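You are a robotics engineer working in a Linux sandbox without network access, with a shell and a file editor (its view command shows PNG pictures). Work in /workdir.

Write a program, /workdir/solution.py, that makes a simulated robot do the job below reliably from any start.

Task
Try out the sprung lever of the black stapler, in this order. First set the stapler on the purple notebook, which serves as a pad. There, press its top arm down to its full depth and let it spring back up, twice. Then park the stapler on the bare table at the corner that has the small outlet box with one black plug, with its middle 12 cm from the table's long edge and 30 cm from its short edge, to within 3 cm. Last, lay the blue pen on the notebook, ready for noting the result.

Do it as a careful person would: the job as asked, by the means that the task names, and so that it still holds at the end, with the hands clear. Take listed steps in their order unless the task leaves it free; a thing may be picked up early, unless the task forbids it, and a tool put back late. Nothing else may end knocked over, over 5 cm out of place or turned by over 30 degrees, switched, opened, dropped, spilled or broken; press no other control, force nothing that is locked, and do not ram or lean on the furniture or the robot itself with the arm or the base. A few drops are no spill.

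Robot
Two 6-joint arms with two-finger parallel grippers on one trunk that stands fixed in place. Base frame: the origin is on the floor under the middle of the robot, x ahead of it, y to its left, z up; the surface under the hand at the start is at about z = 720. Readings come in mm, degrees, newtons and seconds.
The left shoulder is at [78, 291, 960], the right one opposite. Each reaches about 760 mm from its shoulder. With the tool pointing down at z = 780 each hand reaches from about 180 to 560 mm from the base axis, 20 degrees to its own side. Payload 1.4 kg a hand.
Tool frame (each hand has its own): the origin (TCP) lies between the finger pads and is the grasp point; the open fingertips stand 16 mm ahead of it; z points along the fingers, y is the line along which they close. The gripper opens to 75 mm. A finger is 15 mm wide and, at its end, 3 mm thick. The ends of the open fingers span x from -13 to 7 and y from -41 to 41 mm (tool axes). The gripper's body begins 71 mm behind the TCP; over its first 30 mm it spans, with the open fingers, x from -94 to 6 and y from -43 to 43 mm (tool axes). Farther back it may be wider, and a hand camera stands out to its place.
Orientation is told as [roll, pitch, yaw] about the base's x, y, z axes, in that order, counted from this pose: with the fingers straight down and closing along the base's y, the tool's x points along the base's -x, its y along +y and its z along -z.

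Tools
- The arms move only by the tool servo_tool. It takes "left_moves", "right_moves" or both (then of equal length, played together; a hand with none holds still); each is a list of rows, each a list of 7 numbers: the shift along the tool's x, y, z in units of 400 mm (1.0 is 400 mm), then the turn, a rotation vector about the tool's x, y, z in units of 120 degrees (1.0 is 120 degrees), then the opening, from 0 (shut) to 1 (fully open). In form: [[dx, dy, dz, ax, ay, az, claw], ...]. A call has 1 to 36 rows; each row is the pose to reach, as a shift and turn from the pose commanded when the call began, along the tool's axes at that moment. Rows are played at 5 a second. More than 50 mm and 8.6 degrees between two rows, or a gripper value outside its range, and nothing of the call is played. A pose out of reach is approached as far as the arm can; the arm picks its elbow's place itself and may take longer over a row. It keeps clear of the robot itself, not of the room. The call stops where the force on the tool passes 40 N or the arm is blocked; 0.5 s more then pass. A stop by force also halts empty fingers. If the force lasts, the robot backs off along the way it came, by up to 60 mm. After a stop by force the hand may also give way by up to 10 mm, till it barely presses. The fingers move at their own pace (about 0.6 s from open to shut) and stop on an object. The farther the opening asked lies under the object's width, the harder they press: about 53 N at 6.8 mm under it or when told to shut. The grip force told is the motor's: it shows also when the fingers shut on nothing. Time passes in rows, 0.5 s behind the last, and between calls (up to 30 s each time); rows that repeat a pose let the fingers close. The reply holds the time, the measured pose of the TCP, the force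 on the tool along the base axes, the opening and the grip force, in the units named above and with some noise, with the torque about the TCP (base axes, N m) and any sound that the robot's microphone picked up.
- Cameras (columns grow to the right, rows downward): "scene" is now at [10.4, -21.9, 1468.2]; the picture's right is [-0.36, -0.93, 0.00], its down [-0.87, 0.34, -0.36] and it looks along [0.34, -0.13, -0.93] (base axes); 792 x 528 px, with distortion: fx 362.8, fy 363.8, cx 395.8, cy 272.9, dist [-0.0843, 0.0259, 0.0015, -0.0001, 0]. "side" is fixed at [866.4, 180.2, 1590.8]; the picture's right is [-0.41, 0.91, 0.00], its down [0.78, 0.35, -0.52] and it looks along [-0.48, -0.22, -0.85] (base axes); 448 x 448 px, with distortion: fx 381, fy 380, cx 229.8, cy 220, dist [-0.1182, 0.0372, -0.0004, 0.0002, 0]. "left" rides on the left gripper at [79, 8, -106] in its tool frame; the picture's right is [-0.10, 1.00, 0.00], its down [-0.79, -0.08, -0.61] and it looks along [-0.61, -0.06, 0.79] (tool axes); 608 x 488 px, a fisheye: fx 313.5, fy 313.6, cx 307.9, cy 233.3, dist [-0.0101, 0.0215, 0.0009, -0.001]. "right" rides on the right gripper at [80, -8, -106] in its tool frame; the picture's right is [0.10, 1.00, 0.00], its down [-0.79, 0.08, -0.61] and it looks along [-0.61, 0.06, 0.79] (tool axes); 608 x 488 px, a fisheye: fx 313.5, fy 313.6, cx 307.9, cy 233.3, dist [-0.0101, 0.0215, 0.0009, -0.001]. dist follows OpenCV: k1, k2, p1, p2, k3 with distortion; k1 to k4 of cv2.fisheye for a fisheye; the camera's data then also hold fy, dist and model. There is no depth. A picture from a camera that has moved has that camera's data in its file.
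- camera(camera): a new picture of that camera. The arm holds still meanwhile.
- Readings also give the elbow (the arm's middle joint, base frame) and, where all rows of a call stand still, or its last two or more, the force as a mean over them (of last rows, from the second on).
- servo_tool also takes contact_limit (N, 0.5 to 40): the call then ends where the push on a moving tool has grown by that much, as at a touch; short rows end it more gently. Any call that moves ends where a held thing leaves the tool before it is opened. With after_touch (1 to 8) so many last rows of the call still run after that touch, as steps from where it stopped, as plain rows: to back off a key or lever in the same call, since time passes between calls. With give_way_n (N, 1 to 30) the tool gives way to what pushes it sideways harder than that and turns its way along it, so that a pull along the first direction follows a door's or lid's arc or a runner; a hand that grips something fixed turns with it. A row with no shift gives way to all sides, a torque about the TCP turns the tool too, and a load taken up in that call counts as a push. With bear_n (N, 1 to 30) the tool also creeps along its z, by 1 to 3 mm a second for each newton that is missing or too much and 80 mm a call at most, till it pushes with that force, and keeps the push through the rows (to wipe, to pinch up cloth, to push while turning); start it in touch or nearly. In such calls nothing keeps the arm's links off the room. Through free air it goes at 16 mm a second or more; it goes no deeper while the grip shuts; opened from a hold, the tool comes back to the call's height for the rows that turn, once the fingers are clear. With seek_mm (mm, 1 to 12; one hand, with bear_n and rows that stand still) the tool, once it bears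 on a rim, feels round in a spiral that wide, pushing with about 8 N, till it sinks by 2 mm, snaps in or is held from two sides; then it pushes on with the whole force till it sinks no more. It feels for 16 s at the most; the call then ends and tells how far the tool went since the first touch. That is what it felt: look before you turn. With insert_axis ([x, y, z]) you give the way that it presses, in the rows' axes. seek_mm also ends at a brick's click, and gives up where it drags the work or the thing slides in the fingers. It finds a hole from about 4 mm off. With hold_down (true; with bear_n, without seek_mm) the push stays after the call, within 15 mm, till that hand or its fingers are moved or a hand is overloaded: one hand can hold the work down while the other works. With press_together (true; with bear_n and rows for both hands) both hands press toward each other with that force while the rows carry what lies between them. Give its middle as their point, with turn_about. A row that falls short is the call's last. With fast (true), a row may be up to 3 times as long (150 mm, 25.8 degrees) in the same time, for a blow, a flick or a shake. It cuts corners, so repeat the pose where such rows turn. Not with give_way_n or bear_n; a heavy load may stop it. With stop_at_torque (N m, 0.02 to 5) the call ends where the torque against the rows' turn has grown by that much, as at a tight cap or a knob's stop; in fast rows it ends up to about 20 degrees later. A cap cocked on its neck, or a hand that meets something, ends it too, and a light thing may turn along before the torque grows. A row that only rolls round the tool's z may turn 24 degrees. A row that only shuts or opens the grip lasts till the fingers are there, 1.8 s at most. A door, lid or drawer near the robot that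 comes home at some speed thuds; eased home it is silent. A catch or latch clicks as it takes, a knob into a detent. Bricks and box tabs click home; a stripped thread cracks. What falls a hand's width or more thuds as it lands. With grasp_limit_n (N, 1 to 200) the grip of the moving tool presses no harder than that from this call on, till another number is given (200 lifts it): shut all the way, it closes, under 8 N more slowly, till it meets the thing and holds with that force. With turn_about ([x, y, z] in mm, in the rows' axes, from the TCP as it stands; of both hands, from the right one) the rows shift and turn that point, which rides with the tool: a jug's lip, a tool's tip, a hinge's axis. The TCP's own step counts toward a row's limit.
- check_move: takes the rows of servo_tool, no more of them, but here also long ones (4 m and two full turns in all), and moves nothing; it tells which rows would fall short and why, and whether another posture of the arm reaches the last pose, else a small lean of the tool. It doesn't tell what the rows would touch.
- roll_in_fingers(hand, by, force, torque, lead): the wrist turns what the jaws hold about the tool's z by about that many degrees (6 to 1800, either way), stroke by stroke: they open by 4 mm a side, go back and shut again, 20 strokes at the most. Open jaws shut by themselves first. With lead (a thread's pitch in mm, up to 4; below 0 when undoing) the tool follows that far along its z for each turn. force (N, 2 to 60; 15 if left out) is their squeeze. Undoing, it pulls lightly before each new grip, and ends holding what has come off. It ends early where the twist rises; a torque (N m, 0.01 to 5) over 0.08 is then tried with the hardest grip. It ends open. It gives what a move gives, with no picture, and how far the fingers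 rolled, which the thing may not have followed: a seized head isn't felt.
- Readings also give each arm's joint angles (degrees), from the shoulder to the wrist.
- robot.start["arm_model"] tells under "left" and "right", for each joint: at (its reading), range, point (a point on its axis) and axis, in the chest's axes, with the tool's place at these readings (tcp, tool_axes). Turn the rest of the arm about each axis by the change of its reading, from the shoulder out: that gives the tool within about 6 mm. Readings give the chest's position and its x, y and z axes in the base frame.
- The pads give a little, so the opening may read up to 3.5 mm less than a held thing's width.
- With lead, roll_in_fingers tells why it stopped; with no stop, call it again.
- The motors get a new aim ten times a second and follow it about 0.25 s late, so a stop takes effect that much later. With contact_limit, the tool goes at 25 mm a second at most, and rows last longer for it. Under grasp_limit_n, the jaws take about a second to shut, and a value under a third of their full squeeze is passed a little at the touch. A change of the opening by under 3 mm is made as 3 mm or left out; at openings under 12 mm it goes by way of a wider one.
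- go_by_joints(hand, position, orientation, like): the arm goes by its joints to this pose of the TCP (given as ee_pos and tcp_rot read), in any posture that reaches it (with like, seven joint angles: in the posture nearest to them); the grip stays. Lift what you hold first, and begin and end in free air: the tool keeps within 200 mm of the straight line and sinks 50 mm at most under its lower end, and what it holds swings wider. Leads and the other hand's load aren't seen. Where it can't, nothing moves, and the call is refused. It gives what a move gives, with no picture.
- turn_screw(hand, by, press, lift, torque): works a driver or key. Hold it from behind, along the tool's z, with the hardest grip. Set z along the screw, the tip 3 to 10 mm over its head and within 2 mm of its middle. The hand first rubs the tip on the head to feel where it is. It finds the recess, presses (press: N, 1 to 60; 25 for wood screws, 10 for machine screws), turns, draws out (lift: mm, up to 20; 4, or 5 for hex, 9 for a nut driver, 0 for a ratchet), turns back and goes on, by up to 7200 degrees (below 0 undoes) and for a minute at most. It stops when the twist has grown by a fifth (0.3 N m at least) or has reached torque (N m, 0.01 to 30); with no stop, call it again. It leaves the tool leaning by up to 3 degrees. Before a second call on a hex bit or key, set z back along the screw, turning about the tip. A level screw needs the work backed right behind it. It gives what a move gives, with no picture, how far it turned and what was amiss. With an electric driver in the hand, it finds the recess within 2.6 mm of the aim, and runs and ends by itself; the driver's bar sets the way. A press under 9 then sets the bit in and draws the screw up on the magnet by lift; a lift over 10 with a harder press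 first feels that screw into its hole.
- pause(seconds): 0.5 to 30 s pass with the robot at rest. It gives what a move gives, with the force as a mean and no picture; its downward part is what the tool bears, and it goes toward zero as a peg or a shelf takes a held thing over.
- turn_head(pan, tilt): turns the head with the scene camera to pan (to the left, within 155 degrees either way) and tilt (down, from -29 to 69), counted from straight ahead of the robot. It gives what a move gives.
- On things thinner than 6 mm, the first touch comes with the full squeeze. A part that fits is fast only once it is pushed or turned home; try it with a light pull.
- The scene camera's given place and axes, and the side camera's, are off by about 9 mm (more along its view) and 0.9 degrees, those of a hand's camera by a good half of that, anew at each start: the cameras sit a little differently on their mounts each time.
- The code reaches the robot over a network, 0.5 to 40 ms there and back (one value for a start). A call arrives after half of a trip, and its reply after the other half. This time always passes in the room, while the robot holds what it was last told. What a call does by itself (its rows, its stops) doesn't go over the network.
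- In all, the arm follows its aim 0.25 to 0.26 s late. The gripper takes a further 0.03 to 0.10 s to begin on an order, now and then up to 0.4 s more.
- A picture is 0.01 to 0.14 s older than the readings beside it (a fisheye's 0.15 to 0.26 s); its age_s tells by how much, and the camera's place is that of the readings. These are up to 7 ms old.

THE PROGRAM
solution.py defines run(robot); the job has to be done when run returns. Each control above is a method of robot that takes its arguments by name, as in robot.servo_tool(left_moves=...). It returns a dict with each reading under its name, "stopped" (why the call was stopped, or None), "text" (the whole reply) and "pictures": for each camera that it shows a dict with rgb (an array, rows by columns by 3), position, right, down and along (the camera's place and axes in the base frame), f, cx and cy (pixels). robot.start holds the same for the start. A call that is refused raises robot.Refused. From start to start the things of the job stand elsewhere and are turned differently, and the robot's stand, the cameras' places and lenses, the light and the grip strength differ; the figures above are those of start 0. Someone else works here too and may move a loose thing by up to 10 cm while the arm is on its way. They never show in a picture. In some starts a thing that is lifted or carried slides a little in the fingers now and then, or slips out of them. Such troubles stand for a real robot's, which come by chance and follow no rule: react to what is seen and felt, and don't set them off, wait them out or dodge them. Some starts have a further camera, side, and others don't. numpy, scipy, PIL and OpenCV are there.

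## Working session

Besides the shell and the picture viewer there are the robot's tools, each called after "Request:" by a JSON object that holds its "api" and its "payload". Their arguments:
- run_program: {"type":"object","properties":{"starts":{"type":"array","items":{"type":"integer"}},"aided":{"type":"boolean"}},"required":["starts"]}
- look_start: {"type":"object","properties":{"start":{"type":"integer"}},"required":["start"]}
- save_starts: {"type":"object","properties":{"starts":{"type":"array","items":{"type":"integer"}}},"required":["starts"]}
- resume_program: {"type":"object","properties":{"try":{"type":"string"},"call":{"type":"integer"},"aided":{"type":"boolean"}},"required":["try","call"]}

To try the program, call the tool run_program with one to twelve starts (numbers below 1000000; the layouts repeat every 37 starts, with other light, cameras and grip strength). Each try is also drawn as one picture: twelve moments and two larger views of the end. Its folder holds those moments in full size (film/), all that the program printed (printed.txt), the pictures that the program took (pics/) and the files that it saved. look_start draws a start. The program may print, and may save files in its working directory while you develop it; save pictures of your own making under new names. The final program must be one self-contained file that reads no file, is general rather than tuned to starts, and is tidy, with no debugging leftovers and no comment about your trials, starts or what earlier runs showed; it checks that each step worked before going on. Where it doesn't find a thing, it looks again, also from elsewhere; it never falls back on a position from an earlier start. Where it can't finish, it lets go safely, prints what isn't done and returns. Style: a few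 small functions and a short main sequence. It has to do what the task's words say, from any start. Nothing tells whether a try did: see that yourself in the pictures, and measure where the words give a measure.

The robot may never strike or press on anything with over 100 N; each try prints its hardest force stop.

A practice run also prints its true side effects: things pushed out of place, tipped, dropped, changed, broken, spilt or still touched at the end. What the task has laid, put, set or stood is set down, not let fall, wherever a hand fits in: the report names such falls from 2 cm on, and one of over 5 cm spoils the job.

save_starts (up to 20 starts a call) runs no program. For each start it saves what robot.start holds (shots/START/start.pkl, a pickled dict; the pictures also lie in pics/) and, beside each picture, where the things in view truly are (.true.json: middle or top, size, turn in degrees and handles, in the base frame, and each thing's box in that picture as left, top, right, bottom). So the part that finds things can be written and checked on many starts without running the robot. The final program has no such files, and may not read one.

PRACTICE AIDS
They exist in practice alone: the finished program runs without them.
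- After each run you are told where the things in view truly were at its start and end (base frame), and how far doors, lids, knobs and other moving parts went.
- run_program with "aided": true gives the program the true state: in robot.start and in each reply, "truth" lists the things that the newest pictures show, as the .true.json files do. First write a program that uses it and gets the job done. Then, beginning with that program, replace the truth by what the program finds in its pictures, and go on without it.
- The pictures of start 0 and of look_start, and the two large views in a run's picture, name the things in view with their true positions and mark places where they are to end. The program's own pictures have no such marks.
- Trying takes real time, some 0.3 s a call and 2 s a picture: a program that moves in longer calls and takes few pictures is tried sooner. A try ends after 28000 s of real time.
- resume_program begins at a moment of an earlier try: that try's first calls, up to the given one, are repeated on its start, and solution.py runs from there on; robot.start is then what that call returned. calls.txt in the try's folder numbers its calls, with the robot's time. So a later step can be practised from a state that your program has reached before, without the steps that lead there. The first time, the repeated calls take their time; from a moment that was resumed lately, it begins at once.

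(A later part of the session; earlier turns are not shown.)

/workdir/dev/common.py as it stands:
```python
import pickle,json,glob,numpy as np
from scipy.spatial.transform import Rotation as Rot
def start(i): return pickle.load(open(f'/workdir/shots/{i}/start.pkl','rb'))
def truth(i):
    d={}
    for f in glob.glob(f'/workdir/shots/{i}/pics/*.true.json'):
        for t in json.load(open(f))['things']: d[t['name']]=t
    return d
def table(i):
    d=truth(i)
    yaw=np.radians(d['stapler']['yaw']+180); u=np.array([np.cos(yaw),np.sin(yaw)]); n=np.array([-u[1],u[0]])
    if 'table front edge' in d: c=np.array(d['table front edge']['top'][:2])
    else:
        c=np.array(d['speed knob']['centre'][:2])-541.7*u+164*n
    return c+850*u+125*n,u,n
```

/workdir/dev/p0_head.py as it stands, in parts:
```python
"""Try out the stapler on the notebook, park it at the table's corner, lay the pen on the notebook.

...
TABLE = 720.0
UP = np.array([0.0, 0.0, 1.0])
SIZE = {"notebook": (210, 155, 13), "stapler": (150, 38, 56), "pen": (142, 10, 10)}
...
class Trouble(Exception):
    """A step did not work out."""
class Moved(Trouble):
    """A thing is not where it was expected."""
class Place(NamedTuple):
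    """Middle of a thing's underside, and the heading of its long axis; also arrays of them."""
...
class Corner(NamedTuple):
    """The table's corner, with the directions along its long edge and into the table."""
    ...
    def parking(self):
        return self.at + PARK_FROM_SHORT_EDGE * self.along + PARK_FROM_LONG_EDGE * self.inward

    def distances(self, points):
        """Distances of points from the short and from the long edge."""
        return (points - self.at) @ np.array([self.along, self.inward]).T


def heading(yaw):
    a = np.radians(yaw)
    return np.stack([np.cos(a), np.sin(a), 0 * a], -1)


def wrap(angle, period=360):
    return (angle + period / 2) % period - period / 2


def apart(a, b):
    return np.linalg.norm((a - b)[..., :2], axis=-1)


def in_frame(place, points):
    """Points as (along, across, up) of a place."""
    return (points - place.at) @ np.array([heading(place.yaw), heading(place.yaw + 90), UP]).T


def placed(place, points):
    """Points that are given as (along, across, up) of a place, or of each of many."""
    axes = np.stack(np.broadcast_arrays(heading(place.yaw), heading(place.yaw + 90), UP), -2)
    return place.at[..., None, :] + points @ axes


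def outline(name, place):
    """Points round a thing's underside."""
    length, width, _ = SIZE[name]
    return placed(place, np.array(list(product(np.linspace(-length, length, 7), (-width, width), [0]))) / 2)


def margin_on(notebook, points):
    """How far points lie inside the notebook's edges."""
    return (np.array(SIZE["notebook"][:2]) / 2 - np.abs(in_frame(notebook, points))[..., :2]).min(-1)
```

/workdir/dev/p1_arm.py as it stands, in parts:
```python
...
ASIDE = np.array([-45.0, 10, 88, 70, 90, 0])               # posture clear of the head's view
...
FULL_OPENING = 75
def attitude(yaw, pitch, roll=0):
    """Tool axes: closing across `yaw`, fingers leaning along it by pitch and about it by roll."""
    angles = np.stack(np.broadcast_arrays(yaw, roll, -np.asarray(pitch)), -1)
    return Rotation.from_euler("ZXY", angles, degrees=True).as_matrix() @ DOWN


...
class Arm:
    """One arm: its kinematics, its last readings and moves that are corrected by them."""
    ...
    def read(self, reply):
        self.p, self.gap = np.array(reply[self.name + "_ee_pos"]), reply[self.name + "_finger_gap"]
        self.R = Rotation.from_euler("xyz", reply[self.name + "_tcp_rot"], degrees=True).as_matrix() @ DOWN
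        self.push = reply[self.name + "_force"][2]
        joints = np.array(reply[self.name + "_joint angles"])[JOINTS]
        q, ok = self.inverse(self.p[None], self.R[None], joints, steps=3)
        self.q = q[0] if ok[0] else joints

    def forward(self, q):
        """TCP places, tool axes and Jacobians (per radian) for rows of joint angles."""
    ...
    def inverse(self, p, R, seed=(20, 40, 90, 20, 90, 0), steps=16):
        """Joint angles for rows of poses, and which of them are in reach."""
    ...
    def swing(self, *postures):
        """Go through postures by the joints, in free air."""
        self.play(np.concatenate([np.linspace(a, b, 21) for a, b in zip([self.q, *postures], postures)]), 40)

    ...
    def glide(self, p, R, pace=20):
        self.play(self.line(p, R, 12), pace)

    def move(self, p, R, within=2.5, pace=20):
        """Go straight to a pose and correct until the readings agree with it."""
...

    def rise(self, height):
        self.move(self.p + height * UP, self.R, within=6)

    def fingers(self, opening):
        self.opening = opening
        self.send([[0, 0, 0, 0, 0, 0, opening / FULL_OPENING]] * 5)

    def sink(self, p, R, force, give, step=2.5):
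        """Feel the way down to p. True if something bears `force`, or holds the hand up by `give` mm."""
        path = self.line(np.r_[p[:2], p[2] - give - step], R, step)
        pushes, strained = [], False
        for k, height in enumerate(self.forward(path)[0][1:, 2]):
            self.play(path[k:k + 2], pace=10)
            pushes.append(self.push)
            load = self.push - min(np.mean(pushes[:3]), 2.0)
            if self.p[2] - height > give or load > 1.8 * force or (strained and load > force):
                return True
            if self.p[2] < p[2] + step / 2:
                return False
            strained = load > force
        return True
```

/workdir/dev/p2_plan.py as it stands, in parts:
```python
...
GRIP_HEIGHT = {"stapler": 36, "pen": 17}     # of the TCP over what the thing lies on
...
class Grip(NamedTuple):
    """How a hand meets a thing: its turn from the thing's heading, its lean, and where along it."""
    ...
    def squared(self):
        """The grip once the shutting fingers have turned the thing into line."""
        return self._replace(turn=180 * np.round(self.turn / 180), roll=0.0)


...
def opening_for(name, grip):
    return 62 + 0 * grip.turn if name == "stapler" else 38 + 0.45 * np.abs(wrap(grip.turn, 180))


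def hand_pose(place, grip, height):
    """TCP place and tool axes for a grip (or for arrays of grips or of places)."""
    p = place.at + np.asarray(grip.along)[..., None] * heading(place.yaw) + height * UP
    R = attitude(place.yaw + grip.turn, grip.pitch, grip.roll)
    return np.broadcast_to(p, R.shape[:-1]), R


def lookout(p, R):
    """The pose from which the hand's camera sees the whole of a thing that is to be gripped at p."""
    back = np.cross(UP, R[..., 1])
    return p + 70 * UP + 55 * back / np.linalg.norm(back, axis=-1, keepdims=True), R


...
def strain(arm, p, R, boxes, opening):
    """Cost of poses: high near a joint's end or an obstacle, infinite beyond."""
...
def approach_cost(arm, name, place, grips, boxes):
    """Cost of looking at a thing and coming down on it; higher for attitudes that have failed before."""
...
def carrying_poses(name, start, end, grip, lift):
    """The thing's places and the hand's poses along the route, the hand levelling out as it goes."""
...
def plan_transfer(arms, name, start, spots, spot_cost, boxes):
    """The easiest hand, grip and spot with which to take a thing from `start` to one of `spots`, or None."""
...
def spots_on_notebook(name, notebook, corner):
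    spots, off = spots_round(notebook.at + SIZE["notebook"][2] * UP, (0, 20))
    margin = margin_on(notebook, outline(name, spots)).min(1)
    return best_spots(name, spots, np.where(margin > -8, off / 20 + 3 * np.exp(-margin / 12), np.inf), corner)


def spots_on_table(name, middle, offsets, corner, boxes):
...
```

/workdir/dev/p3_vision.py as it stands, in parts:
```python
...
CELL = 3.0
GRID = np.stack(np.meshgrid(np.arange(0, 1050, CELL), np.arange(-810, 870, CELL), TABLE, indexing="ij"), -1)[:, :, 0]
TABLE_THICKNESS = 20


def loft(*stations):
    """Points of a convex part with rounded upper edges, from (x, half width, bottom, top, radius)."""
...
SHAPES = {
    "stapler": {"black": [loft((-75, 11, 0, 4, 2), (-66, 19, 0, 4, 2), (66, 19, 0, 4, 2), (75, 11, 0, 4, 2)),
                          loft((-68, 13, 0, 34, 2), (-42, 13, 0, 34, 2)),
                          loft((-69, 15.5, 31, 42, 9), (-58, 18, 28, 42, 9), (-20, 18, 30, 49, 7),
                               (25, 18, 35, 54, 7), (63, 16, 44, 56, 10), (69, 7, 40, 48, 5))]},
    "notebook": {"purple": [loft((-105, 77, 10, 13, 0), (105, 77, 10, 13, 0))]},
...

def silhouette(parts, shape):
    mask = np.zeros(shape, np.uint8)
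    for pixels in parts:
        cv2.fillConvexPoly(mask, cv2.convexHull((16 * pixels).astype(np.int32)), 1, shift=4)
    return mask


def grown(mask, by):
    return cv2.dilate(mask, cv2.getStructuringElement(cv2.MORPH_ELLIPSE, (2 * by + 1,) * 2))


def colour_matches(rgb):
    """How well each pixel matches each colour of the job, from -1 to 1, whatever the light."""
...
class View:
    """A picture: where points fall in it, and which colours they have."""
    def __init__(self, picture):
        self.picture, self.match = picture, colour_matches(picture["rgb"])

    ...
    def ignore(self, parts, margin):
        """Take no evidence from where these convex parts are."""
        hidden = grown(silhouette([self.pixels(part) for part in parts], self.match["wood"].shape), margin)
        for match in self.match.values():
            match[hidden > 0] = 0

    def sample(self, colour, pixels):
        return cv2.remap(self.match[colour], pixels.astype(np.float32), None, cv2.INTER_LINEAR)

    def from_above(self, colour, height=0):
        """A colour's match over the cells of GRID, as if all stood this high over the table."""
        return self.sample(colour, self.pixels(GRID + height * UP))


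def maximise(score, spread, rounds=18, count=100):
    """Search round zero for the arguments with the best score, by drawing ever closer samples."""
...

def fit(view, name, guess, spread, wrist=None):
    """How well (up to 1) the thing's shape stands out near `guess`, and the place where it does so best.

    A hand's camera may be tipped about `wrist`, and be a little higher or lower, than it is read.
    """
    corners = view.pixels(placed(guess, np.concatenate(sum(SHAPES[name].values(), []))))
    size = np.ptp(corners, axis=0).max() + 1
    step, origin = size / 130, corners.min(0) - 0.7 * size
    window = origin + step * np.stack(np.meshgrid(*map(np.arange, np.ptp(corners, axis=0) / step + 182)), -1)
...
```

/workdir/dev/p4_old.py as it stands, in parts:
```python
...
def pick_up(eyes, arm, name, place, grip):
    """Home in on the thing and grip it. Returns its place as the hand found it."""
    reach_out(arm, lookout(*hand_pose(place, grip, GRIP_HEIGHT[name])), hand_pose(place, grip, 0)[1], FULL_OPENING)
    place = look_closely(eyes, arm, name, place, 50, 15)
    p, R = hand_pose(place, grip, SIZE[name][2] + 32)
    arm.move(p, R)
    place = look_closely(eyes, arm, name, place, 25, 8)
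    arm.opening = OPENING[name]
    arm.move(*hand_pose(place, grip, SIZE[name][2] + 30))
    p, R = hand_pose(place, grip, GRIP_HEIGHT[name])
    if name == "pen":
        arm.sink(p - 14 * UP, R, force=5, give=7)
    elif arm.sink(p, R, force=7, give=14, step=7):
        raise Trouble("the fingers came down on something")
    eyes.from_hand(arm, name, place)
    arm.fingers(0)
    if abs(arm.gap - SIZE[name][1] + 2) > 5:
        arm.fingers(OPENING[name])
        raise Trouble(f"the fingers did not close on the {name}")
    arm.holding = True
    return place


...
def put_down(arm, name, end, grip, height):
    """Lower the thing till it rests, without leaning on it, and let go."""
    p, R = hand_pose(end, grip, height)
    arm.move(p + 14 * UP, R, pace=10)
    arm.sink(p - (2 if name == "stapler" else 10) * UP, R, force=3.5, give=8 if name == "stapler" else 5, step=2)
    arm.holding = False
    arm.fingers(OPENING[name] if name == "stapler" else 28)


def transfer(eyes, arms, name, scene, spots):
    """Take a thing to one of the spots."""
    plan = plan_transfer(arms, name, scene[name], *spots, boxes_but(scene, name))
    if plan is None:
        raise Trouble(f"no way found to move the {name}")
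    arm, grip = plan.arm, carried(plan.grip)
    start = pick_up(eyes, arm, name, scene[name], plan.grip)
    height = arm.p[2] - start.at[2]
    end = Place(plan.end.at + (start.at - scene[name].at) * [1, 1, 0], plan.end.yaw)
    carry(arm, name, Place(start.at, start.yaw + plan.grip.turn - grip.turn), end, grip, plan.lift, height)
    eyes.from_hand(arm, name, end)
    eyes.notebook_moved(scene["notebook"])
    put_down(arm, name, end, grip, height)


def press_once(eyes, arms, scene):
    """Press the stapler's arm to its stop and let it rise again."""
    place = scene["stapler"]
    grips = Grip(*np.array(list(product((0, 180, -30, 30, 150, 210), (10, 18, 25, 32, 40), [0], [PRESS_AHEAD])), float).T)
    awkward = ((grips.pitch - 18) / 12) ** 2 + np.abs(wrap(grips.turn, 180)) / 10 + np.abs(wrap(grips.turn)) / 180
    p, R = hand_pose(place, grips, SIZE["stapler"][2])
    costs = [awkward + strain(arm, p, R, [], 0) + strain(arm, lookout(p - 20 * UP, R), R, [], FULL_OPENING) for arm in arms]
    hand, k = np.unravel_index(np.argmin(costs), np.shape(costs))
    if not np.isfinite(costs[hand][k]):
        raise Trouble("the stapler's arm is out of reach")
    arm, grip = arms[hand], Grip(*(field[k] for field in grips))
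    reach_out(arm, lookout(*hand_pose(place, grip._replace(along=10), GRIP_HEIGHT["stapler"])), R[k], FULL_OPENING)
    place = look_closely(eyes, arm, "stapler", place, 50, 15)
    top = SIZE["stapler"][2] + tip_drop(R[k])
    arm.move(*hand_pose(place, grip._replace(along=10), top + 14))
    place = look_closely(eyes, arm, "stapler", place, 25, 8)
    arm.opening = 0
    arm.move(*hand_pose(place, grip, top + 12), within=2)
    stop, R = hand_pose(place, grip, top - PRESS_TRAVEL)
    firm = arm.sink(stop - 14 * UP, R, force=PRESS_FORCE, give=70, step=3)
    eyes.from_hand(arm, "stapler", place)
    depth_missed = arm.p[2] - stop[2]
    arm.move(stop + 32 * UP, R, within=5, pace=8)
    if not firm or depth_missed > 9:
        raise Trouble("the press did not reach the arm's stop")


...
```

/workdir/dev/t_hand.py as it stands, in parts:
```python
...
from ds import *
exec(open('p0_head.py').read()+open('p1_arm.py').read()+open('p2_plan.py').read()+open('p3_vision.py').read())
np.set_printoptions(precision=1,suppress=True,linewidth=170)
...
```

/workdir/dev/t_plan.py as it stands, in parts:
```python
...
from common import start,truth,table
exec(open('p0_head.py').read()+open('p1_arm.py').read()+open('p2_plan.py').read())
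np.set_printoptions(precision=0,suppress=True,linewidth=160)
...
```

```bash
cd /workdir/dev; python3 - <<'E'
s=open('p3_vision.py').read()
# placed() now lives in the head part
a=s.index('def placed('); b=s.index('def silhouette(')
s=s[:a]+'''def parts_of(name):
    return sum(SHAPES[name].values(), [])


def hand_parts(arm):
    """The fingers and the body of a gripper, as convex parts."""
    finger = np.array([(7, 0, 16), (-8, 0, 16), (7, 4, 16), (-8, 4, 16),
                       (7, 0, -60), (-70, 0, -60), (7, 28, -50), (-70, 28, -50)], float) + [0, arm.gap / 2, 0]
    body = np.array(list(product((-94, 6), (-45, 45), (-65, -101))), float)
    return [arm.p + part @ arm.R.T for part in (finger, finger * [1, -1, 1], body)]


'''+s[b:]
a=s.index('def fit(')
s=s[:a]+'''class Match(NamedTuple):
    """A fitted place; `score` ranks fits to the same patch, `contrast` (up to 1) tells how clear it is."""
    place: Place
    score: float
    contrast: float


def fit(view, name, guess, spread):
    """The place near `guess` at which the thing's shape covers its colours best.

    A hand's camera may be tipped about the TCP, and be a little higher or lower, than it is read.
    """
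    corners = view.pixels(placed(guess, np.concatenate(parts_of(name))))
    size = np.ptp(corners, axis=0).max() + 1
    step, origin = size / 130, corners.min(0) - 0.7 * size
    window = origin + step * np.stack(np.meshgrid(*map(np.arange, np.ptp(corners, axis=0) / step + 182)), -1)
    maps = [view.sample(colour, window) for colour in SHAPES[name]]
    spread = np.array([spread, spread, min(spread / 3, 6), *([] if view.tcp is None else [3, 3, 5])])

    def masks(trials):
        places = Place(guess.at + np.c_[trials[:, :2], 0 * trials[:, 0]], guess.yaw + trials[:, 2])

        def pixels(part):
            points = placed(places, part)
            if view.tcp is not None:
                tip = Rotation.from_euler("xy", trials[:, 3:5], degrees=True).as_matrix()
                points = view.tcp + (points - view.tcp + trials[:, 5, None, None] * UP) @ tip
            return (view.pixels(points) - origin) / step

        drawn = [zip(*map(pixels, parts)) for parts in SHAPES[name].values()]
        return ([silhouette(parts, window.shape[:2]) for parts in trial] for trial in zip(*drawn))

    def covered(layers):
        return sum(cv2.countNonZero(mask) * cv2.mean(match, mask)[0] for mask, match in zip(layers, maps))

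    def score(trials):
        return np.fromiter(map(covered, masks(trials)), float) - 0.004 * area * np.square(trials / spread).sum(1)

    area = np.sum(next(masks(0 * spread[None]))) + 1
    best = maximise(score, spread)
    layers = next(masks(best[None]))
    rims = [grown(mask, 9) - grown(mask, 3) for mask in layers]
    contrast = covered(layers) / (np.sum(layers) + 1) - covered(rims) / (np.sum(rims) + 1)
    fit.last = best
    return Match(Place(guess.at + [*best[:2], 0], guess.yaw + best[2]), score(best[None])[0] * step ** 2, contrast / 2)


def fit_either_way(view, name, guess, spread):
    """As fit, for a thing that may also point the other way."""
    first = fit(view, name, guess, spread)
    if name == "notebook":
        return first
    return max(first, fit(view, name, Place(guess.at, guess.yaw + 180), spread), key=lambda match: match.score)


def likely_places(view, name, corner, count=3):
    """Places on the table, near the robot, where the thing's main colour forms a patch of about its shape."""
    colour, parts = next(iter(SHAPES[name].items()))
    points, yaws = np.concatenate(parts), np.arange(0, 180, 10.0)
    above, responses = view.from_above(colour, points[:, 2].mean()), []
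    for yaw in yaws:
        from_top = placed(Place(-points.mean(0)[0] * heading(yaw), yaw), points)
        shape = silhouette([from_top[:, 1::-1] / CELL + 60], (121, 121))
        blur = 2 + int(points[:, 2].max() / 2 / CELL)
        rim = grown(shape, blur + 4) - grown(shape, blur)
        responses.append(cv2.filter2D(above, -1, shape / shape.sum() - rim / rim.sum()))
    region = (corner.distances(GRID).min(-1) > -25) & (apart(GRID, 0) < 950)
    best, turn = np.where(region, np.max(responses, 0), -2), np.argmax(responses, 0)
    for _ in range(count):
        cell = np.unravel_index(best.argmax(), best.shape)
        yield Place(GRID[cell], yaws[turn[cell]])
        best[apart(GRID, GRID[cell]) < 70] = -2


def locate(view, name, corner, notebook):
    """Where a thing lies, on the table or on the notebook, or None."""
    matches = []
    for guess in likely_places(view, name, corner, 1 if name == "notebook" else 3):
        if notebook and margin_on(notebook, guess.at) > 0:
            guess = Place(guess.at + SIZE["notebook"][2] * UP, guess.yaw)
        matches.append(fit_either_way(view, name, guess, 18))
    best = max(matches, key=lambda match: match.contrast)
    locate.last[name] = [round(m.contrast, 2) for m in matches]
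    return best.place if best.contrast > LEAST_CONTRAST[name] else None
locate.last = {}


def table_edges(view):
    """For each half degree of inward direction, the length and offset of the wood's outer edge."""
    wood = cv2.morphologyEx((view.from_above("wood") > 0).astype(np.uint8), cv2.MORPH_OPEN, np.ones((3, 3), np.uint8))
    outlines = cv2.findContours(wood, cv2.RETR_EXTERNAL, cv2.CHAIN_APPROX_NONE)[0]
    column, row = max(outlines, key=len, default=np.zeros((1, 1, 2), int))[:, 0].T
    hidden = np.pad(view.from_above("black") >= 0, 1, constant_values=True)
    free = cv2.blur(hidden.astype(np.float32), (9, 9), borderType=cv2.BORDER_REPLICATE)[row + 1, column + 1] < 0.15
    edges = []
    for inward in heading(np.arange(0, 360, 0.5)):
        depth = GRID[row, column] @ inward
        offsets = depth.min() + np.arange(0, 45, 1.5)
        near = (np.abs(depth[:, None] - offsets) < 3.5) & free[:, None]
        on_line = near[:, np.argmax(near.sum(0) - (depth[:, None] < offsets - 6).sum(0))]
        edges.append((CELL * on_line.sum(), depth[on_line].mean() - CELL / 2) if on_line.any() else (0, 0))
    return np.array(edges).T


def has_outlet_box(view, corner):
    """Whether a light box with a black plug on it stands by the corner's short edge."""
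    plug = grown(np.pad(np.ones((1, 1), np.uint8), 20), 5)
    around = grown(plug, 9) - grown(plug, 4)
    response = np.minimum(cv2.filter2D(view.from_above("black", 55), -1, plug / plug.sum()),
                          cv2.filter2D(view.from_above("white", 55).clip(0), -1, 2 * around / around.sum()))
    near_corner = (np.abs(corner.distances(GRID) - [100, 250]) < [100, 250]).all(-1)
    has_outlet_box.last = response[near_corner].max(initial=0)
    return response[near_corner].max(initial=0) > 0.4


def find_corner(view):
    """The table's corner with the outlet box, or None. The long edge is the one that the robot stands at."""
    length, offset = table_edges(view)
    pair = (np.argmax(length * np.roll(length, -180)) + np.array([0, 180])) % len(length)
    pair = pair[np.argsort(offset[pair])]
    directions, eye = heading(pair / 2), view.picture["position"]
    side_face = np.maximum(0, offset[pair] - directions @ eye) * TABLE_THICKNESS / (eye[2] - TABLE)
    corner = Corner((offset[pair] + side_face) @ directions + TABLE * UP, *directions)
    find_corner.last = length[pair]
    return corner if length[pair].min() > 60 and has_outlet_box(view, corner) else None


class Scene(NamedTuple):
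    """The table's corner and the places of the things that were found."""
    corner: Corner
    places: dict

    def place(self, name):
        if name not in self.places:
            raise Trouble(f"the {name} was not found")
        return self.places[name]

    def boxes_but(self, name):
        return [(place, SIZE[other]) for other, place in self.places.items() if other != name]

    def on_notebook(self, name):
        place, notebook = self.place(name), self.place("notebook")
        return margin_on(notebook, place.at) > 35 and margin_on(notebook, outline(name, place)).min() > -15

    def parking_error(self):
        return apart(self.place("stapler").at, self.corner.parking())


class Eyes:
    """The cameras. What the head sees is corrected by where the hands have found things."""

    def __init__(self, robot, arms):
        self.robot, self.arms, self.head = robot, arms, None
        self.sightings, self.doubted, self.seen, self.corner = [], None, {}, None

    def view(self, camera):
        return View(self.robot.camera(camera=camera)["pictures"][camera])

    def head_view(self, pan=0, tilt=58):
        if self.head != (pan, tilt):
            self.robot.turn_head(pan=pan, tilt=tilt)
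            self.head = pan, tilt
        return self.view("scene")

    def hand_view(self, arm):
        view = self.view(arm.name)
        view.tcp = arm.p
        view.ignore(hand_parts(arm), 10)
        return view

    def all_views(self):
        """The usual view first, then others for as long as they are asked for."""
        yield self.head_view()
        for pan, tilt in ((30, 52), (-30, 58), (0, 69), (65, 52)):
            yield self.head_view(pan, tilt)
        if "side" in self.robot.start["pictures"]:
            yield self.view("side")
        for arm, bearing in product(self.arms, (0, -35)):
            arm.swing(np.r_[bearing * (1 if arm.name == "left" else -1), OVERLOOK])
            view = self.hand_view(arm)
            arm.withdraw()
            yield view

    def corrected(self, at):
        """A place that the head saw, as the hands would find it."""
        if not self.sightings:
            return at
        by_head, by_hand = np.moveaxis(np.array(self.sightings), 1, 0)
        return at + np.average(by_hand - by_head, 0, weights=1 / (apart(by_head, at) ** 2 + 60 ** 2)) * [1, 1, 0]

    def survey(self):
        """Clear the view and find the corner and the things, looking from elsewhere for what is missing."""
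        for arm in self.arms:
            arm.withdraw()
        before, self.seen, self.corner = self.seen, {}, None
        for view in self.all_views():
            self.corner = self.corner or find_corner(view)
            for name in SIZE if self.corner else []:
                place = self.seen.get(name) or locate(view, name, self.corner, self.seen.get("notebook"))
                if place:
                    self.seen[name] = place
                if place and name == "stapler":
                    view.ignore([placed(place, part) for part in parts_of(name)], 1)
            if len(self.seen) == len(SIZE):
                break
        if not self.corner:
            raise Trouble("the table's corner with the outlet box was not found")
        name, self.doubted = self.doubted, None
        if name and (name not in self.seen or apart(self.seen[name].at, before[name].at) > 10):
            self.sightings.pop()
        shift = self.corrected(self.corner.parking()) - self.corner.parking()
        return Scene(self.corner._replace(at=self.corner.at + shift),
                     {name: Place(self.corrected(at), yaw) for name, (at, yaw) in self.seen.items()})

    def first_look(self, arm, name, expected):
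        """Find the thing with a hand's camera. A wide miss waits for the next survey to tell its cause."""
        match = fit_either_way(self.hand_view(arm), name, expected, 25)
        if match.contrast < 0.45 or abs(wrap(match.place.yaw - expected.yaw, 180)) > 14:
            raise Moved(f"the hand does not see the {name} where it was")
        by_head = self.seen[name].at
        self.sightings = [s for s in self.sightings if apart(s[0], by_head) > 60] + [(by_head, match.place.at)]
        if apart(match.place.at, expected.at) > 28:
            self.doubted = name
            raise Moved(f"the {name} is not where it was expected")
        return match.place

    def next_look(self, arm, name, expected, least_contrast=0.4):
        match = fit(self.hand_view(arm), name, expected, 10)
        if match.contrast < least_contrast or apart(match.place.at, expected.at) > 30:
            raise Moved(f"the {name} has moved")
        return match.place

    def notebook_shift(self):
        """How far the notebook has been moved since the survey, as far as the head can see past the arm."""
        view, before = self.head_view(), self.seen["notebook"]
        stayed = fit(view, "notebook", before, 3)
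        moved = fit(view, "notebook", next(likely_places(view, "notebook", self.corner)), 25)
        if moved.contrast > 0.3 and moved.score > 1.15 * stayed.score:
            return (moved.place.at - before.at) * [1, 1, 0]
        return np.zeros(3)


'''
s=s.replace('''TABLE_THICKNESS = 20
''','''TABLE_THICKNESS = 20
LEAST_CONTRAST = {"notebook": 0.4, "stapler": 0.48, "pen": 0.38}
OVERLOOK = [20, 100, 55, 90, 0]      # the joints, but for the first, with which a hand looks over the table
''')
s=s.replace('''        self.picture, self.match = picture, colour_matches(picture["rgb"])''','''        self.picture, self.match, self.tcp = picture, colour_matches(picture["rgb"]), None''')
open('p3_vision.py','w').write(s)

s=open('p1_arm.py').read()
s+='''    def reach(self, p, R):
        """From aside to a pose near the table, coming down from above."""
        high = self.inverse((p + 60 * UP)[None], R[None])[0][0]
        self.swing(np.r_[high[0], ASIDE[1:]], high)
        self.move(p, R, within=6)

    def withdraw(self):
        """Lift the hand clear of the things and swing it aside. What it still holds is set down first."""
        if self.holding:
            self.sink(np.r_[self.p[:2], TABLE], self.R, force=4, give=7)
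            self.let_go()
        if np.abs(self.q - ASIDE).max() > 5:
            if self.p[2] < TABLE + 150:
                self.glide(np.r_[self.p[:2], TABLE + 190], self.R)
            self.opening = FULL_OPENING
            self.swing(np.r_[self.q[0], ASIDE[1:]], ASIDE)

    def let_go(self):
        self.holding = False
        self.fingers(self.gap + 24)


'''
s=s.replace('''    def rise(self, height):
        self.move(self.p + height * UP, self.R, within=6)

''','')
s=s.replace("        return True\n\n\n    def reach","        return True\n\n    def reach")
open('p1_arm.py','w').write(s)
E
cat > p4_task.py <<'E'
# ---------------------------------------------------------------- the job

PRESS_AHEAD, PRESS_TRAVEL, PRESS_FORCE = 38, 15, 17
PRESSES = 2


def home_in(eyes, arm, name, place, grip):
    """Bring the open hand close over the thing until its camera agrees. Returns the thing's place."""
    for _ in range(4):
        arm.move(*hand_pose(place, grip, SIZE[name][2] + 32))
        place, before = eyes.next_look(arm, name, place), place
        if abs(in_frame(before, place.at)[1]) < 5 and abs(place.yaw - before.yaw) < 3:
            return place
    raise Moved(f"the {name} does not stay in place")


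def pick_up(eyes, arm, name, place, grip):
    """Grip the thing. Returns its place as the hand found it."""
    arm.reach(*lookout(*hand_pose(place, grip, GRIP_HEIGHT[name])))
    seen = eyes.first_look(arm, name, place)
    place = home_in(eyes, arm, name, Place(seen.at, place.yaw + wrap(seen.yaw - place.yaw, 180)), grip)
    arm.opening = float(opening_for(name, grip))
    arm.move(*hand_pose(place, grip, SIZE[name][2] + 30))
    p, R = hand_pose(place, grip, GRIP_HEIGHT[name])
    if name == "pen":
        arm.sink(p - 14 * UP, R, force=5, give=7)
    elif arm.sink(p, R, force=7, give=14, step=7):
        raise Trouble("the fingers came down on something")
    eyes.next_look(arm, name, place, least_contrast=0.2)
    arm.fingers(0)
    if abs(arm.gap - SIZE[name][1] + 2) > 4:
        arm.let_go()
        raise Trouble(f"the fingers did not close on the {name}")
    arm.holding = True
    return place


def carry(arm, p, R):
    """Lift the held thing and take it through the poses, a short leg at a time."""
    arm.move(np.r_[arm.p[:2], p[0, 2]], arm.R, within=5, pace=10)
    for k in range(2, len(p) - 1, 2):
        arm.glide(p[k], R[k])
    arm.move(p[-1], R[-1], within=4)


def put_down(arm, name, p, R):
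    """Lower the thing till it rests, without leaning on it, and let go."""
    arm.move(p + 14 * UP, R, pace=10)
    if name == "stapler":
        arm.sink(p - UP, R, force=3.5, give=8, step=2)
    else:
        arm.sink(p - 10 * UP, R, force=3.5, give=5, step=2)
    arm.let_go()


def transfer(eyes, name, scene, plan):
    """Take a thing to the planned spot; back to where it was if the way is barred."""
    arm, grip, end, lift = plan
    try:
        start = pick_up(eyes, arm, name, scene.place(name), grip)
    except Trouble as trouble:
        if not isinstance(trouble, Moved):
            arm.failed.append(hand_pose(scene.place(name), grip, 0)[1])
        raise
    taken_at, taken_R = arm.p, arm.R
    extra = (arm.p[2] - start.at[2] - GRIP_HEIGHT[name]) * UP
    end = Place(end.at + (start.at - scene.place(name).at), end.yaw)
    p, R = carrying_poses(name, start, end, grip, lift)[1]
    try:
        carry(arm, p + extra, R)
        if end.at[2] > TABLE:
            end = Place(end.at + eyes.notebook_shift(), end.yaw)
        target, R_end = hand_pose(end, grip.squared(), GRIP_HEIGHT[name])
        arm.move(np.r_[target[:2], arm.p[2]], R_end, within=4)
    except Trouble:
        arm.failed.append(taken_R)
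        if arm.holding:
            gone = np.argmin(apart(p, arm.p))
            carry(arm, (p + extra)[gone::-1], R[gone::-1])
            put_down(arm, name, taken_at, taken_R)
        raise
    put_down(arm, name, target + extra, R_end)


def move_thing(eyes, name, scene, spots):
    """Take a thing to one of the spots, or else to a stop on the table from which they can be reached."""
    start, boxes = scene.place(name), scene.boxes_but(name)
    plan = plan_transfer(eyes.arms, name, start, *spots, boxes)
    if not plan:
        stops, cost = spots_on_table(name, scene.corner.parking(), (0, 50, 100), scene.corner, boxes)
        for k in np.argsort(cost + 10 * (apart(stops.at, start.at) < 30))[:60:6]:
            if plan_transfer(eyes.arms, name, Place(stops.at[k], stops.yaw[k]), *spots, boxes):
                plan = plan_transfer(eyes.arms, name, start, Place(stops.at[[k]], stops.yaw[[k]]), np.zeros(1), boxes)
                if plan:
                    break
    if not plan:
        raise Trouble(f"no way found to move the {name}")
    transfer(eyes, name, scene, plan)


def set_on_notebook(eyes, name, scene):
    move_thing(eyes, name, scene, spots_on_notebook(name, scene.place("notebook"), scene.corner))


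def park(eyes, scene):
    """Take the stapler to its parking spot; a pen that lies there is moved out of the way first."""
    corner = scene.corner
    spots = spots_on_table("stapler", corner.parking(), (0, 7), corner, scene.boxes_but("stapler"))
    if len(spots[1]):
        return move_thing(eyes, "stapler", scene, spots)
    aside = corner.parking() - 170 * corner.along
    move_thing(eyes, "pen", scene, spots_on_table("pen", aside, (0, 20), corner, scene.boxes_but("pen")))


def plan_press(arms, stapler):
    """The hand and the attitude that get at the top of the stapler most easily."""
    turns, pitches = np.array(list(product((0, 180, -25, 25, 155, 205), (3, 10, 18, 25, 32, 40))), float).T
    grips = Grip(turns, pitches, 0 * turns, 0 * turns)
    awkward = ((pitches - 18) / 12) ** 2 + np.abs(wrap(turns, 180)) / 10 + np.abs(wrap(turns)) / 180
    pressing = hand_pose(stapler, grips._replace(along=PRESS_AHEAD), SIZE["stapler"][2])
    costs = np.array([awkward + approach_cost(arm, "stapler", stapler, grips, []) / 2
                      + strain(arm, *pressing, [], 0) for arm in arms])
    hand, k = np.unravel_index(costs.argmin(), costs.shape)
    if not np.isfinite(costs[hand, k]):
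        raise Trouble("the stapler's arm is out of reach")
    return arms[hand], Grip(*(field[k] for field in grips))


def press_once(arm, stapler, grip):
    """Press the stapler's arm with shut fingertips till it stands firm, then lift off it."""
    p, R = hand_pose(stapler, grip._replace(along=PRESS_AHEAD), SIZE["stapler"][2])
    tip = min((R @ [x, 0, 16] for x in (7, -8)), key=lambda corner: corner[2])
    top = p - tip
    stop = top - PRESS_TRAVEL * UP
    arm.opening = 0
    arm.move(top + 14 * UP, R, within=2)
    firm = arm.sink(stop - 16 * UP, R, force=PRESS_FORCE, give=70, step=3)
    short = arm.p[2] - stop[2]
    arm.move(top + 18 * UP, R, within=5, pace=8)
    if not firm or short > 12:
        raise Trouble("the press did not end at the stapler's stop")


def try_lever(eyes, scene, tally):
    """Do the presses that are still due, and see the stapler stand open again after each."""
    expected = scene.place("stapler")
    arm, grip = plan_press(eyes.arms, expected)
    arm.reach(*lookout(*hand_pose(expected, grip, GRIP_HEIGHT["stapler"])))
    stapler = eyes.first_look(arm, "stapler", expected)
    grip = grip._replace(turn=grip.turn + 180 * np.round((expected.yaw - stapler.yaw) / 180))
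    stapler = home_in(eyes, arm, "stapler", stapler, grip)
    while tally["presses"] < PRESSES:
        press_once(arm, stapler, grip)
        tally["presses"] += 1
        arm.opening = FULL_OPENING
        stapler = home_in(eyes, arm, "stapler", stapler, grip)


STEPS = ("set the stapler on the notebook", "press the stapler twice", "park the stapler", "lay the pen on the notebook")


def due_step(scene, tally):
    """The first step that the scene does not show as done, or None."""
    if tally["presses"] < PRESSES:
        return STEPS[1] if scene.on_notebook("stapler") else STEPS[0]
    if scene.parking_error() > (15 if tally[STEPS[2]] < 3 and not tally[STEPS[3]] else 24):
        return STEPS[2]
    return None if scene.on_notebook("pen") else STEPS[3]


def run(robot):
    arms = [Arm(robot, "left"), Arm(robot, "right")]
    eyes, tally, step = Eyes(robot, arms), Counter(), STEPS[0]
    actions = dict(zip(STEPS, (lambda: set_on_notebook(eyes, "stapler", scene), lambda: try_lever(eyes, scene, tally),
                               lambda: park(eyes, scene), lambda: set_on_notebook(eyes, "pen", scene))))
    while tally[step] < 8:
        try:
            scene = eyes.survey()
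            step = due_step(scene, tally)
            if step is None:
                return print("Done.")
            actions[step]()
        except (Trouble, robot.Refused) as trouble:
            print(f"Trouble with the step '{step}': {trouble}")
        tally[step] += 1
    for arm in arms:
        arm.withdraw()
    print("Not done:", "; ".join(STEPS[STEPS.index(step):]))
E
cat > debug.py <<'E'


# ---- development logging (not part of the final program)
import pickle, sys, time
np.set_printoptions(precision=1,suppress=True,linewidth=160)
LOG=open('log.txt','w'); NPIC=[0]; KNOWN={}; STATE={}
def log(*a): print(*a,file=LOG,flush=True)
def note(r):
    t=r.get('truth')
    for x in ((t['things'] if isinstance(t,dict) else t) or []) if t else []: KNOWN[x['name']]=x
def fmt(p): return 'None' if p is None else f"({p.at[0]:.0f},{p.at[1]:.0f},{p.at[2]:.0f} y{wrap(p.yaw):.0f})"
def _view(s,camera):
    r=s.robot.camera(camera=camera); note(r); who=[sys._getframe(k).f_code.co_name for k in (2,3)]
    arm={a.name:a for a in s.arms}.get(camera)
    d=dict(kind=who[0],who=who,cam=r['pictures'][camera],camera=camera,known={k:v for k,v in KNOWN.items() if k in ('stapler','stapler arm','pen','notebook')})
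    if arm: d.update(p=arm.p,R=arm.R,gap=arm.gap,arm=arm.name,holding=arm.holding,**{k:(tuple(v) if k=='expected' else v) for k,v in sys._getframe(2).f_locals.items() if k in('name','expected')})
    pickle.dump(d,open(f'v{NPIC[0]:03d}.pkl','wb'))
    log('PIC',NPIC[0],camera,*who,*[(KNOWN[n]['centre'],KNOWN[n]['yaw'],KNOWN[n]['tilt']) for n in ('stapler','notebook','pen') if n in KNOWN]); NPIC[0]+=1
    return View(r['pictures'][camera])
Eyes.view=_view
def wrapf(owner,name,after):
    get=(lambda:globals()[name]) if owner is None else (lambda:getattr(owner,name)); f=get()
    def g(*a,**k):
        try: r=f(*a,**k)
        except Trouble as t:
            if not getattr(t,'logged',0): t.logged=1; log('!!',name,t)
            raise
        after(r,*a); return r
    g.__dict__=f.__dict__
    if owner is None: globals()[name]=g
    else: setattr(owner,name,g)
wrapf(None,'fit',lambda r,v,n,g,s: v.tcp is not None and log(f'# fit {n} {fmt(g)}->{fmt(r.place)} s{r.score:.0f} c{r.contrast:.2f}',fit.last[3:]))
wrapf(Eyes,'survey',lambda r,e: log('# survey',*[f'{n}{fmt(p)}{locate.last[n]}' for n,p in r.places.items()],'park',r.corner.parking()[:2],'raw',e.corner.parking()[:2],find_corner.last,f'o{has_outlet_box.last:.1f}',f"perr {r.parking_error():.0f}" if 'stapler' in r.places else ''))
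wrapf(Eyes,'notebook_shift',lambda r,e: log('# nbshift',r))
for n in ('first_look','next_look'): wrapf(Eyes,n,lambda *a:0)
for n in ('pick_up','press_once','move_thing','try_lever'): wrapf(None,n,lambda *a:0)
wrapf(None,'plan_transfer',lambda r,*a: log('# plan',a[1],r and (r.arm.name,[int(x) for x in r.grip],fmt(r.end),r.lift)))
wrapf(None,'plan_press',lambda r,*a: log('# press',r[0].name,[int(x) for x in r[1]]))
wrapf(None,'due_step',lambda r,s,t: log('## STEP',r,'presses',t['presses']))
_send=Arm.send
def send(s,rows):
    who=[]; f=sys._getframe(1)
    while f and len(who)<4:
        if f.f_code.co_name not in('play','glide','g','send'): who.append(f.f_code.co_name)
        f=f.f_back
    try: _send(s,rows)
    except Trouble as t: t.logged=1; log('!! send',t); raise
    finally: log(' ',s.name[0],'send/'+'/'.join(who),len(rows),s.p,'Fz',s.push,'gap',s.gap)
Arm.send=send
E
cat > build.sh <<'E'
#!/bin/bash
cd /workdir/dev
cat p0_head.py p1_arm.py p2_plan.py p3_vision.py p4_task.py "$@" > ../solution.py
python3 -m py_compile ../solution.py && rm -rf ../__pycache__ && wc -l ../solution.py
E
chmod +x build.sh; ./build.sh debug.py; python3 - <<'E'
import types
from common import start
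exec(''.join(open(f).read() for f in ('p0_head.py','p1_arm.py','p2_plan.py','p3_vision.py')))
np.set_printoptions(precision=2,suppress=True,linewidth=160)
rb=types.SimpleNamespace(start=start(0))
for n in ('left','right'):
    a=Arm(rb,n); print(a.limits.T)
    for q in ([0,*OVERLOOK],[35,*OVERLOOK],[-35,*OVERLOOK],ASIDE):
        p,R,_=a.forward(np.array([q],float)); print(n,q,p[0],'z',R[0][:,2],'look',R[0]@[-.61,0,.79])
    for p,y in (([400,250*(1 if n=='left' else -1),1000],0),([380,0,1000],-43*(1 if n=='left' else -1))):
        print(a.inverse(np.array([p],float),attitude(y,0)[None]))
E
```

```text
1012 ../solution.py
[[-148.  -88.   24.  -88.    2. -118.]
 [ 173.  118.  175.   88.  178.  118.]]
left [0, 20, 100, 55, 90, 0] [389.5  300.06 894.29] z [ 0.09 -0.   -1.  ] look [ 0.68 -0.   -0.73]
left [35, 20, 100, 55, 90, 0] [329.88 111.02 894.29] z [ 0.07 -0.05 -1.  ] look [ 0.55 -0.39 -0.73]
left [-35, 20, 100, 55, 90, 0] [329.92 489.12 894.29] z [ 0.07  0.05 -1.  ] look [ 0.55  0.39 -0.73]
left [-45.  10.  88.  70.  90.   0.] [ 288.86  529.01 1001.11] z [ 0.15  0.15 -0.98] look [ 0.54  0.54 -0.65]
(array([[ 7.43, 26.81, 66.74, 86.45, 90.  ,  7.43]]), array([ True]))
(array([[43.13, 60.31, 24.  , 88.  , 90.  ,  0.14]]), array([False]))
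[[-148.  -88.   24.  -88.    2. -118.]
 [ 173.  118.  175.   88.  178.  118.]]
right [0, 20, 100, 55, 90, 0] [ 389.5  -299.88  894.32] z [ 0.09  0.   -1.  ] look [ 0.68  0.   -0.73]
right [35, 20, 100, 55, 90, 0] [ 329.88 -110.83  894.32] z [ 0.07  0.05 -1.  ] look [ 0.55  0.39 -0.73]
right [-35, 20, 100, 55, 90, 0] [ 329.91 -488.93  894.32] z [ 0.07 -0.05 -1.  ] look [ 0.55 -0.39 -0.73]
right [-45.  10.  88.  70.  90.   0.] [ 288.83 -528.8  1001.12] z [ 0.15 -0.15 -0.98] look [ 0.54 -0.54 -0.65]
(array([[ 7.4 , 26.81, 66.74, 86.44, 90.  ,  7.4 ]]), array([ True]))
(array([[43.12, 60.27, 24.  , 88.  , 90.  ,  0.12]]), array([False]))
```

```bash
cd /workdir/dev; python3 - <<'E'
s=open('p3_vision.py').read()
s=s.replace('''OVERLOOK = [20, 100, 55, 90, 0]      # the joints, but for the first, with which a hand looks over the table
''','')
s=s.replace('''        for arm, bearing in product(self.arms, (0, -35)):
            arm.swing(np.r_[bearing * (1 if arm.name == "left" else -1), OVERLOOK])''','''        for bearing, arm in product((5, 40), self.arms):
            arm.swing(np.r_[bearing, ASIDE[1:]])''')
open('p3_vision.py','w').write(s)
E
./build.sh debug.py; cat > lg.py <<'E'
import sys,re,glob
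run=sorted(glob.glob(f'/workdir/runs/*{sys.argv[1]}'))[-1]
L=open(f'{run}/log.txt').read().split('\n'); full=len(sys.argv)>2
a,b=(int(sys.argv[2]),int(sys.argv[3])) if full else (-1,999); n=-1; out=[]; last=None
for l in L:
    if l.startswith('PIC'): n=int(l.split()[1])
    if not a<=n<b or not l: continue
    m=re.match(r'\s+(\w) send/(\S+) (\d+) \[(.*)\] Fz (\S+) gap (\S+)',l)
    if m:
        if not full: continue
        w=m[2].split('/')[0]; w='wd' if 'withdraw' in m[2] else w; p=[round(float(v)) for v in m[4].split()]
        t=f"({p[0]},{p[1]},{p[2]} F{float(m[5]):.0f}"+(f" g{m[6]})" if last is None or abs(float(m[6])-last[1])>.4 else ')')
        if last and last[0]==w and out[-1][0]==' ': out[-1]+=t
        else: out.append(f' {m[1]} {w} '+t)
        last=(w,float(m[6]))
    elif l.startswith('PIC') and not full: continue
    else: out.append((f'[{n}]' if l.startswith(('!!','## ')) else '')+re.sub(r'\.0\b','',l).replace(', ',',').replace('np.float64','').replace('np.float32',''))
print(run); print('\n'.join(out))
E
```

```text
1011 ../solution.py
```

Request:
{"api": "run_program", "payload": {"starts": [0,23]}}

```text
start 0: the program ran to its end; ended at 308 s after 208 calls; force stops 0; side effects: none; picture: runs/012_start0/film.png
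truly, at the start (base frame, mm): stapler middle [637.0, -5.0, 736.0], turned -135.0 degrees; notebook middle [322.0, -165.0, 726.0], turned 124.0 degrees; stapler arm middle [636.0, -6.0, 761.0], turned to -0.0 degrees (shut 0.0, open 9.0); table front edge top [202.0, -357.0, 720.0], turned -135.0 degrees; pen middle [708.0, 161.0, 725.0], turned 175.0 degrees; test probe middle [526.0, -257.0, 726.0], turned -135.0 degrees; printed wheel middle [615.0, -194.0, 760.0], turned to 0.0 degrees (shut 0.0, open 360.0); long link middle [408.0, -436.0, 728.0], turned -127.0 degrees; red meter lead middle [477.0, -428.0, 726.0]; USB cable middle [625.0, -312.0, 735.0]; motor test rig middle [666.0, -143.0, 751.0], turned -135.0 degrees; insulated screwdriver middle [255.0, -514.0, 726.0], turned 135.0 degrees; USB plug middle [707.0, -209.0, 752.0], turned -141.0 degrees; speed knob middle [701.0, -90.0, 752.0], turned to 0.0 degrees (shut 0.0, open 270.0); meter dial middle [668.0, -379.0, 755.0], turned to 0.0 degrees (shut 0.0, open 270.0); short link middle [281.0, -551.0, 728.0], turned -155.0 degrees
truly, at the end (base frame, mm): stapler middle [582.0, 40.0, 736.0], turned -47.0 degrees; notebook middle [323.0, -165.0, 726.0], turned 124.0 degrees; stapler arm middle [583.0, 39.0, 761.0], turned to -0.0 degrees (shut 0.0, open 9.0); table front edge top [202.0, -357.0, 720.0], turned -135.0 degrees; pen middle [319.0, -168.0, 738.0], turned 71.0 degrees; short link middle [281.0, -551.0, 728.0], turned -155.0 degrees; insulated screwdriver middle [255.0, -514.0, 726.0], turned 135.0 degrees; long link middle [408.0, -436.0, 728.0], turned -127.0 degrees; circuit board middle [163.0, -643.0, 726.0], turned -130.0 degrees; enter key middle [444.0, -678.0, 739.0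], slid to -0.0 (shut 0.0, open 2.0); red meter lead middle [477.0, -428.0, 726.0]; cross screwdriver middle [212.0, -750.0, 735.0], turned -131.0 degrees; space bar middle [535.0, -562.0, 739.0], slid to -0.0 (shut 0.0, open 2.0); laptop middle [529.0, -601.0, 729.0], turned -142.0 degrees; solder dispenser middle [290.0, -806.0, 729.0], turned 145.0 degrees; laptop lid middle [621.0, -721.0, 847.0], turned to 112.1 degrees (shut 0.0, open 130.0)
truly, parts that move: stapler arm turns from 0 (shut) to 9 (open) degrees: -0 at the start, -0 to 9 on the way, -0 at the end; printed wheel turns from 0 (shut) to 360 (open) degrees: 0 at the start, 0 to 0 on the way, 0 at the end; speed knob turns from 0 (shut) to 270 (open) degrees: 0 at the start, 0 to 0 on the way, 0 at the end; meter dial turns from 0 (shut) to 270 (open) degrees: 0 at the start, 0 to 0 on the way, 0 at the end; enter key slides from 0 (shut) to 2 (open) mm: -0 at the start, -0 to -0 on the way, -0 at the end; space bar slides from 0 (shut) to 2 (open) mm: -0 at the start, -0 to -0 on the way, -0 at the end; laptop lid turns from 0 (shut) to 130 (open) degrees: 112.1 at the start, 112.1 to 112.1 on the way, 112.1 at the end; direction switch turns from -25 (shut) to 25 (open) degrees: -0 at the start, -0 to -0 on the way, -0 at the end
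Done.

start 23: the program ran to its end; ended at 378 s after 225 calls; force stops 1, the hardest at 40 N; side effects: notebook was pushed out of place; picture: runs/012_start23/film.png
truly, at the start (base frame, mm): stapler middle [556.0, -29.0, 736.0], turned -135.0 degrees; notebook middle [293.0, -195.0, 726.0], turned 33.0 degrees; stapler arm middle [556.0, -30.0, 761.0], turned to -0.0 degrees (shut 0.0, open 9.0); table front edge top [131.0, -357.0, 720.0], turned -135.0 degrees; pen middle [703.0, 201.0, 725.0], turned -100.0 degrees; test probe middle [456.0, -257.0, 726.0], turned -135.0 degrees; printed wheel middle [545.0, -194.0, 760.0], turned to 0.0 degrees (shut 0.0, open 360.0); motor test rig middle [595.0, -143.0, 751.0], turned -135.0 degrees; USB cable middle [554.0, -312.0, 735.0]; long link middle [337.0, -436.0, 728.0], turned -127.0 degrees; speed knob middle [630.0, -90.0, 752.0], turned to 0.0 degrees (shut 0.0, open 270.0); red meter lead middle [406.0, -428.0, 726.0]; USB plug middle [637.0, -209.0, 752.0], turned -141.0 degrees; black meter lead middle [658.0, -176.0, 732.0]; meter dial middle [597.0, -379.0, 755.0], turned to 0.0 degrees (shut 0.0, open 270.0)
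truly, at the end (base frame, mm): stapler middle [217.0, -270.0, 736.0], turned 49.0 degrees; notebook middle [97.0, -241.0, 726.0], turned -15.0 degrees; stapler arm middle [218.0, -269.0, 761.0], turned to -0.0 degrees (shut 0.0, open 9.0); table front edge top [131.0, -357.0, 720.0], turned -135.0 degrees; pen middle [703.0, 201.0, 725.0], turned -100.0 degrees; short link middle [211.0, -551.0, 728.0], turned -155.0 degrees; insulated screwdriver middle [185.0, -514.0, 726.0], turned 135.0 degrees; long link middle [337.0, -436.0, 728.0], turned -127.0 degrees; red meter lead middle [406.0, -428.0, 726.0]; space bar middle [465.0, -562.0, 739.0], slid to -0.0 (shut 0.0, open 2.0); enter key middle [373.0, -678.0, 739.0], slid to -0.0 (shut 0.0, open 2.0); laptop middle [458.0, -601.0, 729.0], turned -142.0 degrees; laptop lid middle [550.0, -720.0, 847.0], turned to 112.1 degrees (shut 0.0, open 130.0); circuit board middle [92.0, -643.0, 726.0], turned -130.0 degrees; cross screwdriver middle [142.0, -750.0, 735.0], turned -131.0 degrees; test probe middle [456.0, -257.0, 726.0], turned -135.0 degrees
truly, parts that move: stapler arm turns from 0 (shut) to 9 (open) degrees: -0 at the start, -0 to 5.4 on the way, -0 at the end; printed wheel turns from 0 (shut) to 360 (open) degrees: 0 at the start, 0 to 0 on the way, 0 at the end; speed knob turns from 0 (shut) to 270 (open) degrees: 0 at the start, 0 to 0 on the way, 0 at the end; meter dial turns from 0 (shut) to 270 (open) degrees: 0 at the start, 0 to 0 on the way, 0 at the end; space bar slides from 0 (shut) to 2 (open) mm: -0 at the start, -0 to -0 on the way, -0 at the end; enter key slides from 0 (shut) to 2 (open) mm: -0 at the start, -0 to -0 on the way, -0 at the end; laptop lid turns from 0 (shut) to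 130 (open) degrees: 112.1 at the start, 112.1 to 112.1 on the way, 112.1 at the end; test button slides from 0 (shut) to 2 (open) mm: -0 at the start, -0 to -0 on the way, -0 at the end
Trouble with the step 'set the stapler on the notebook': the right hand did not get where it was sent
Trouble with the step 'set the stapler on the notebook': the right arm was stopped: stopped in row 14 (right hand): the force on the tool passed its limit at 40 N (the readings are from after the stop); the commanded pose is now the measured one
Trouble with the step 'set the stapler on the notebook': the left hand did not get where it was sent
Trouble with the step 'set the stapler on the notebook': the left hand did not get where it was sent
Trouble with the step 'set the stapler on the notebook': the left hand did not get where it was sent
Trouble with the step 'set the stapler on the notebook': the notebook was not found
Trouble with the step 'set the stapler on the notebook': the notebook was not found
Not done: set the stapler on the notebook; press the stapler twice; park the stapler; lay the pen on the notebook
```

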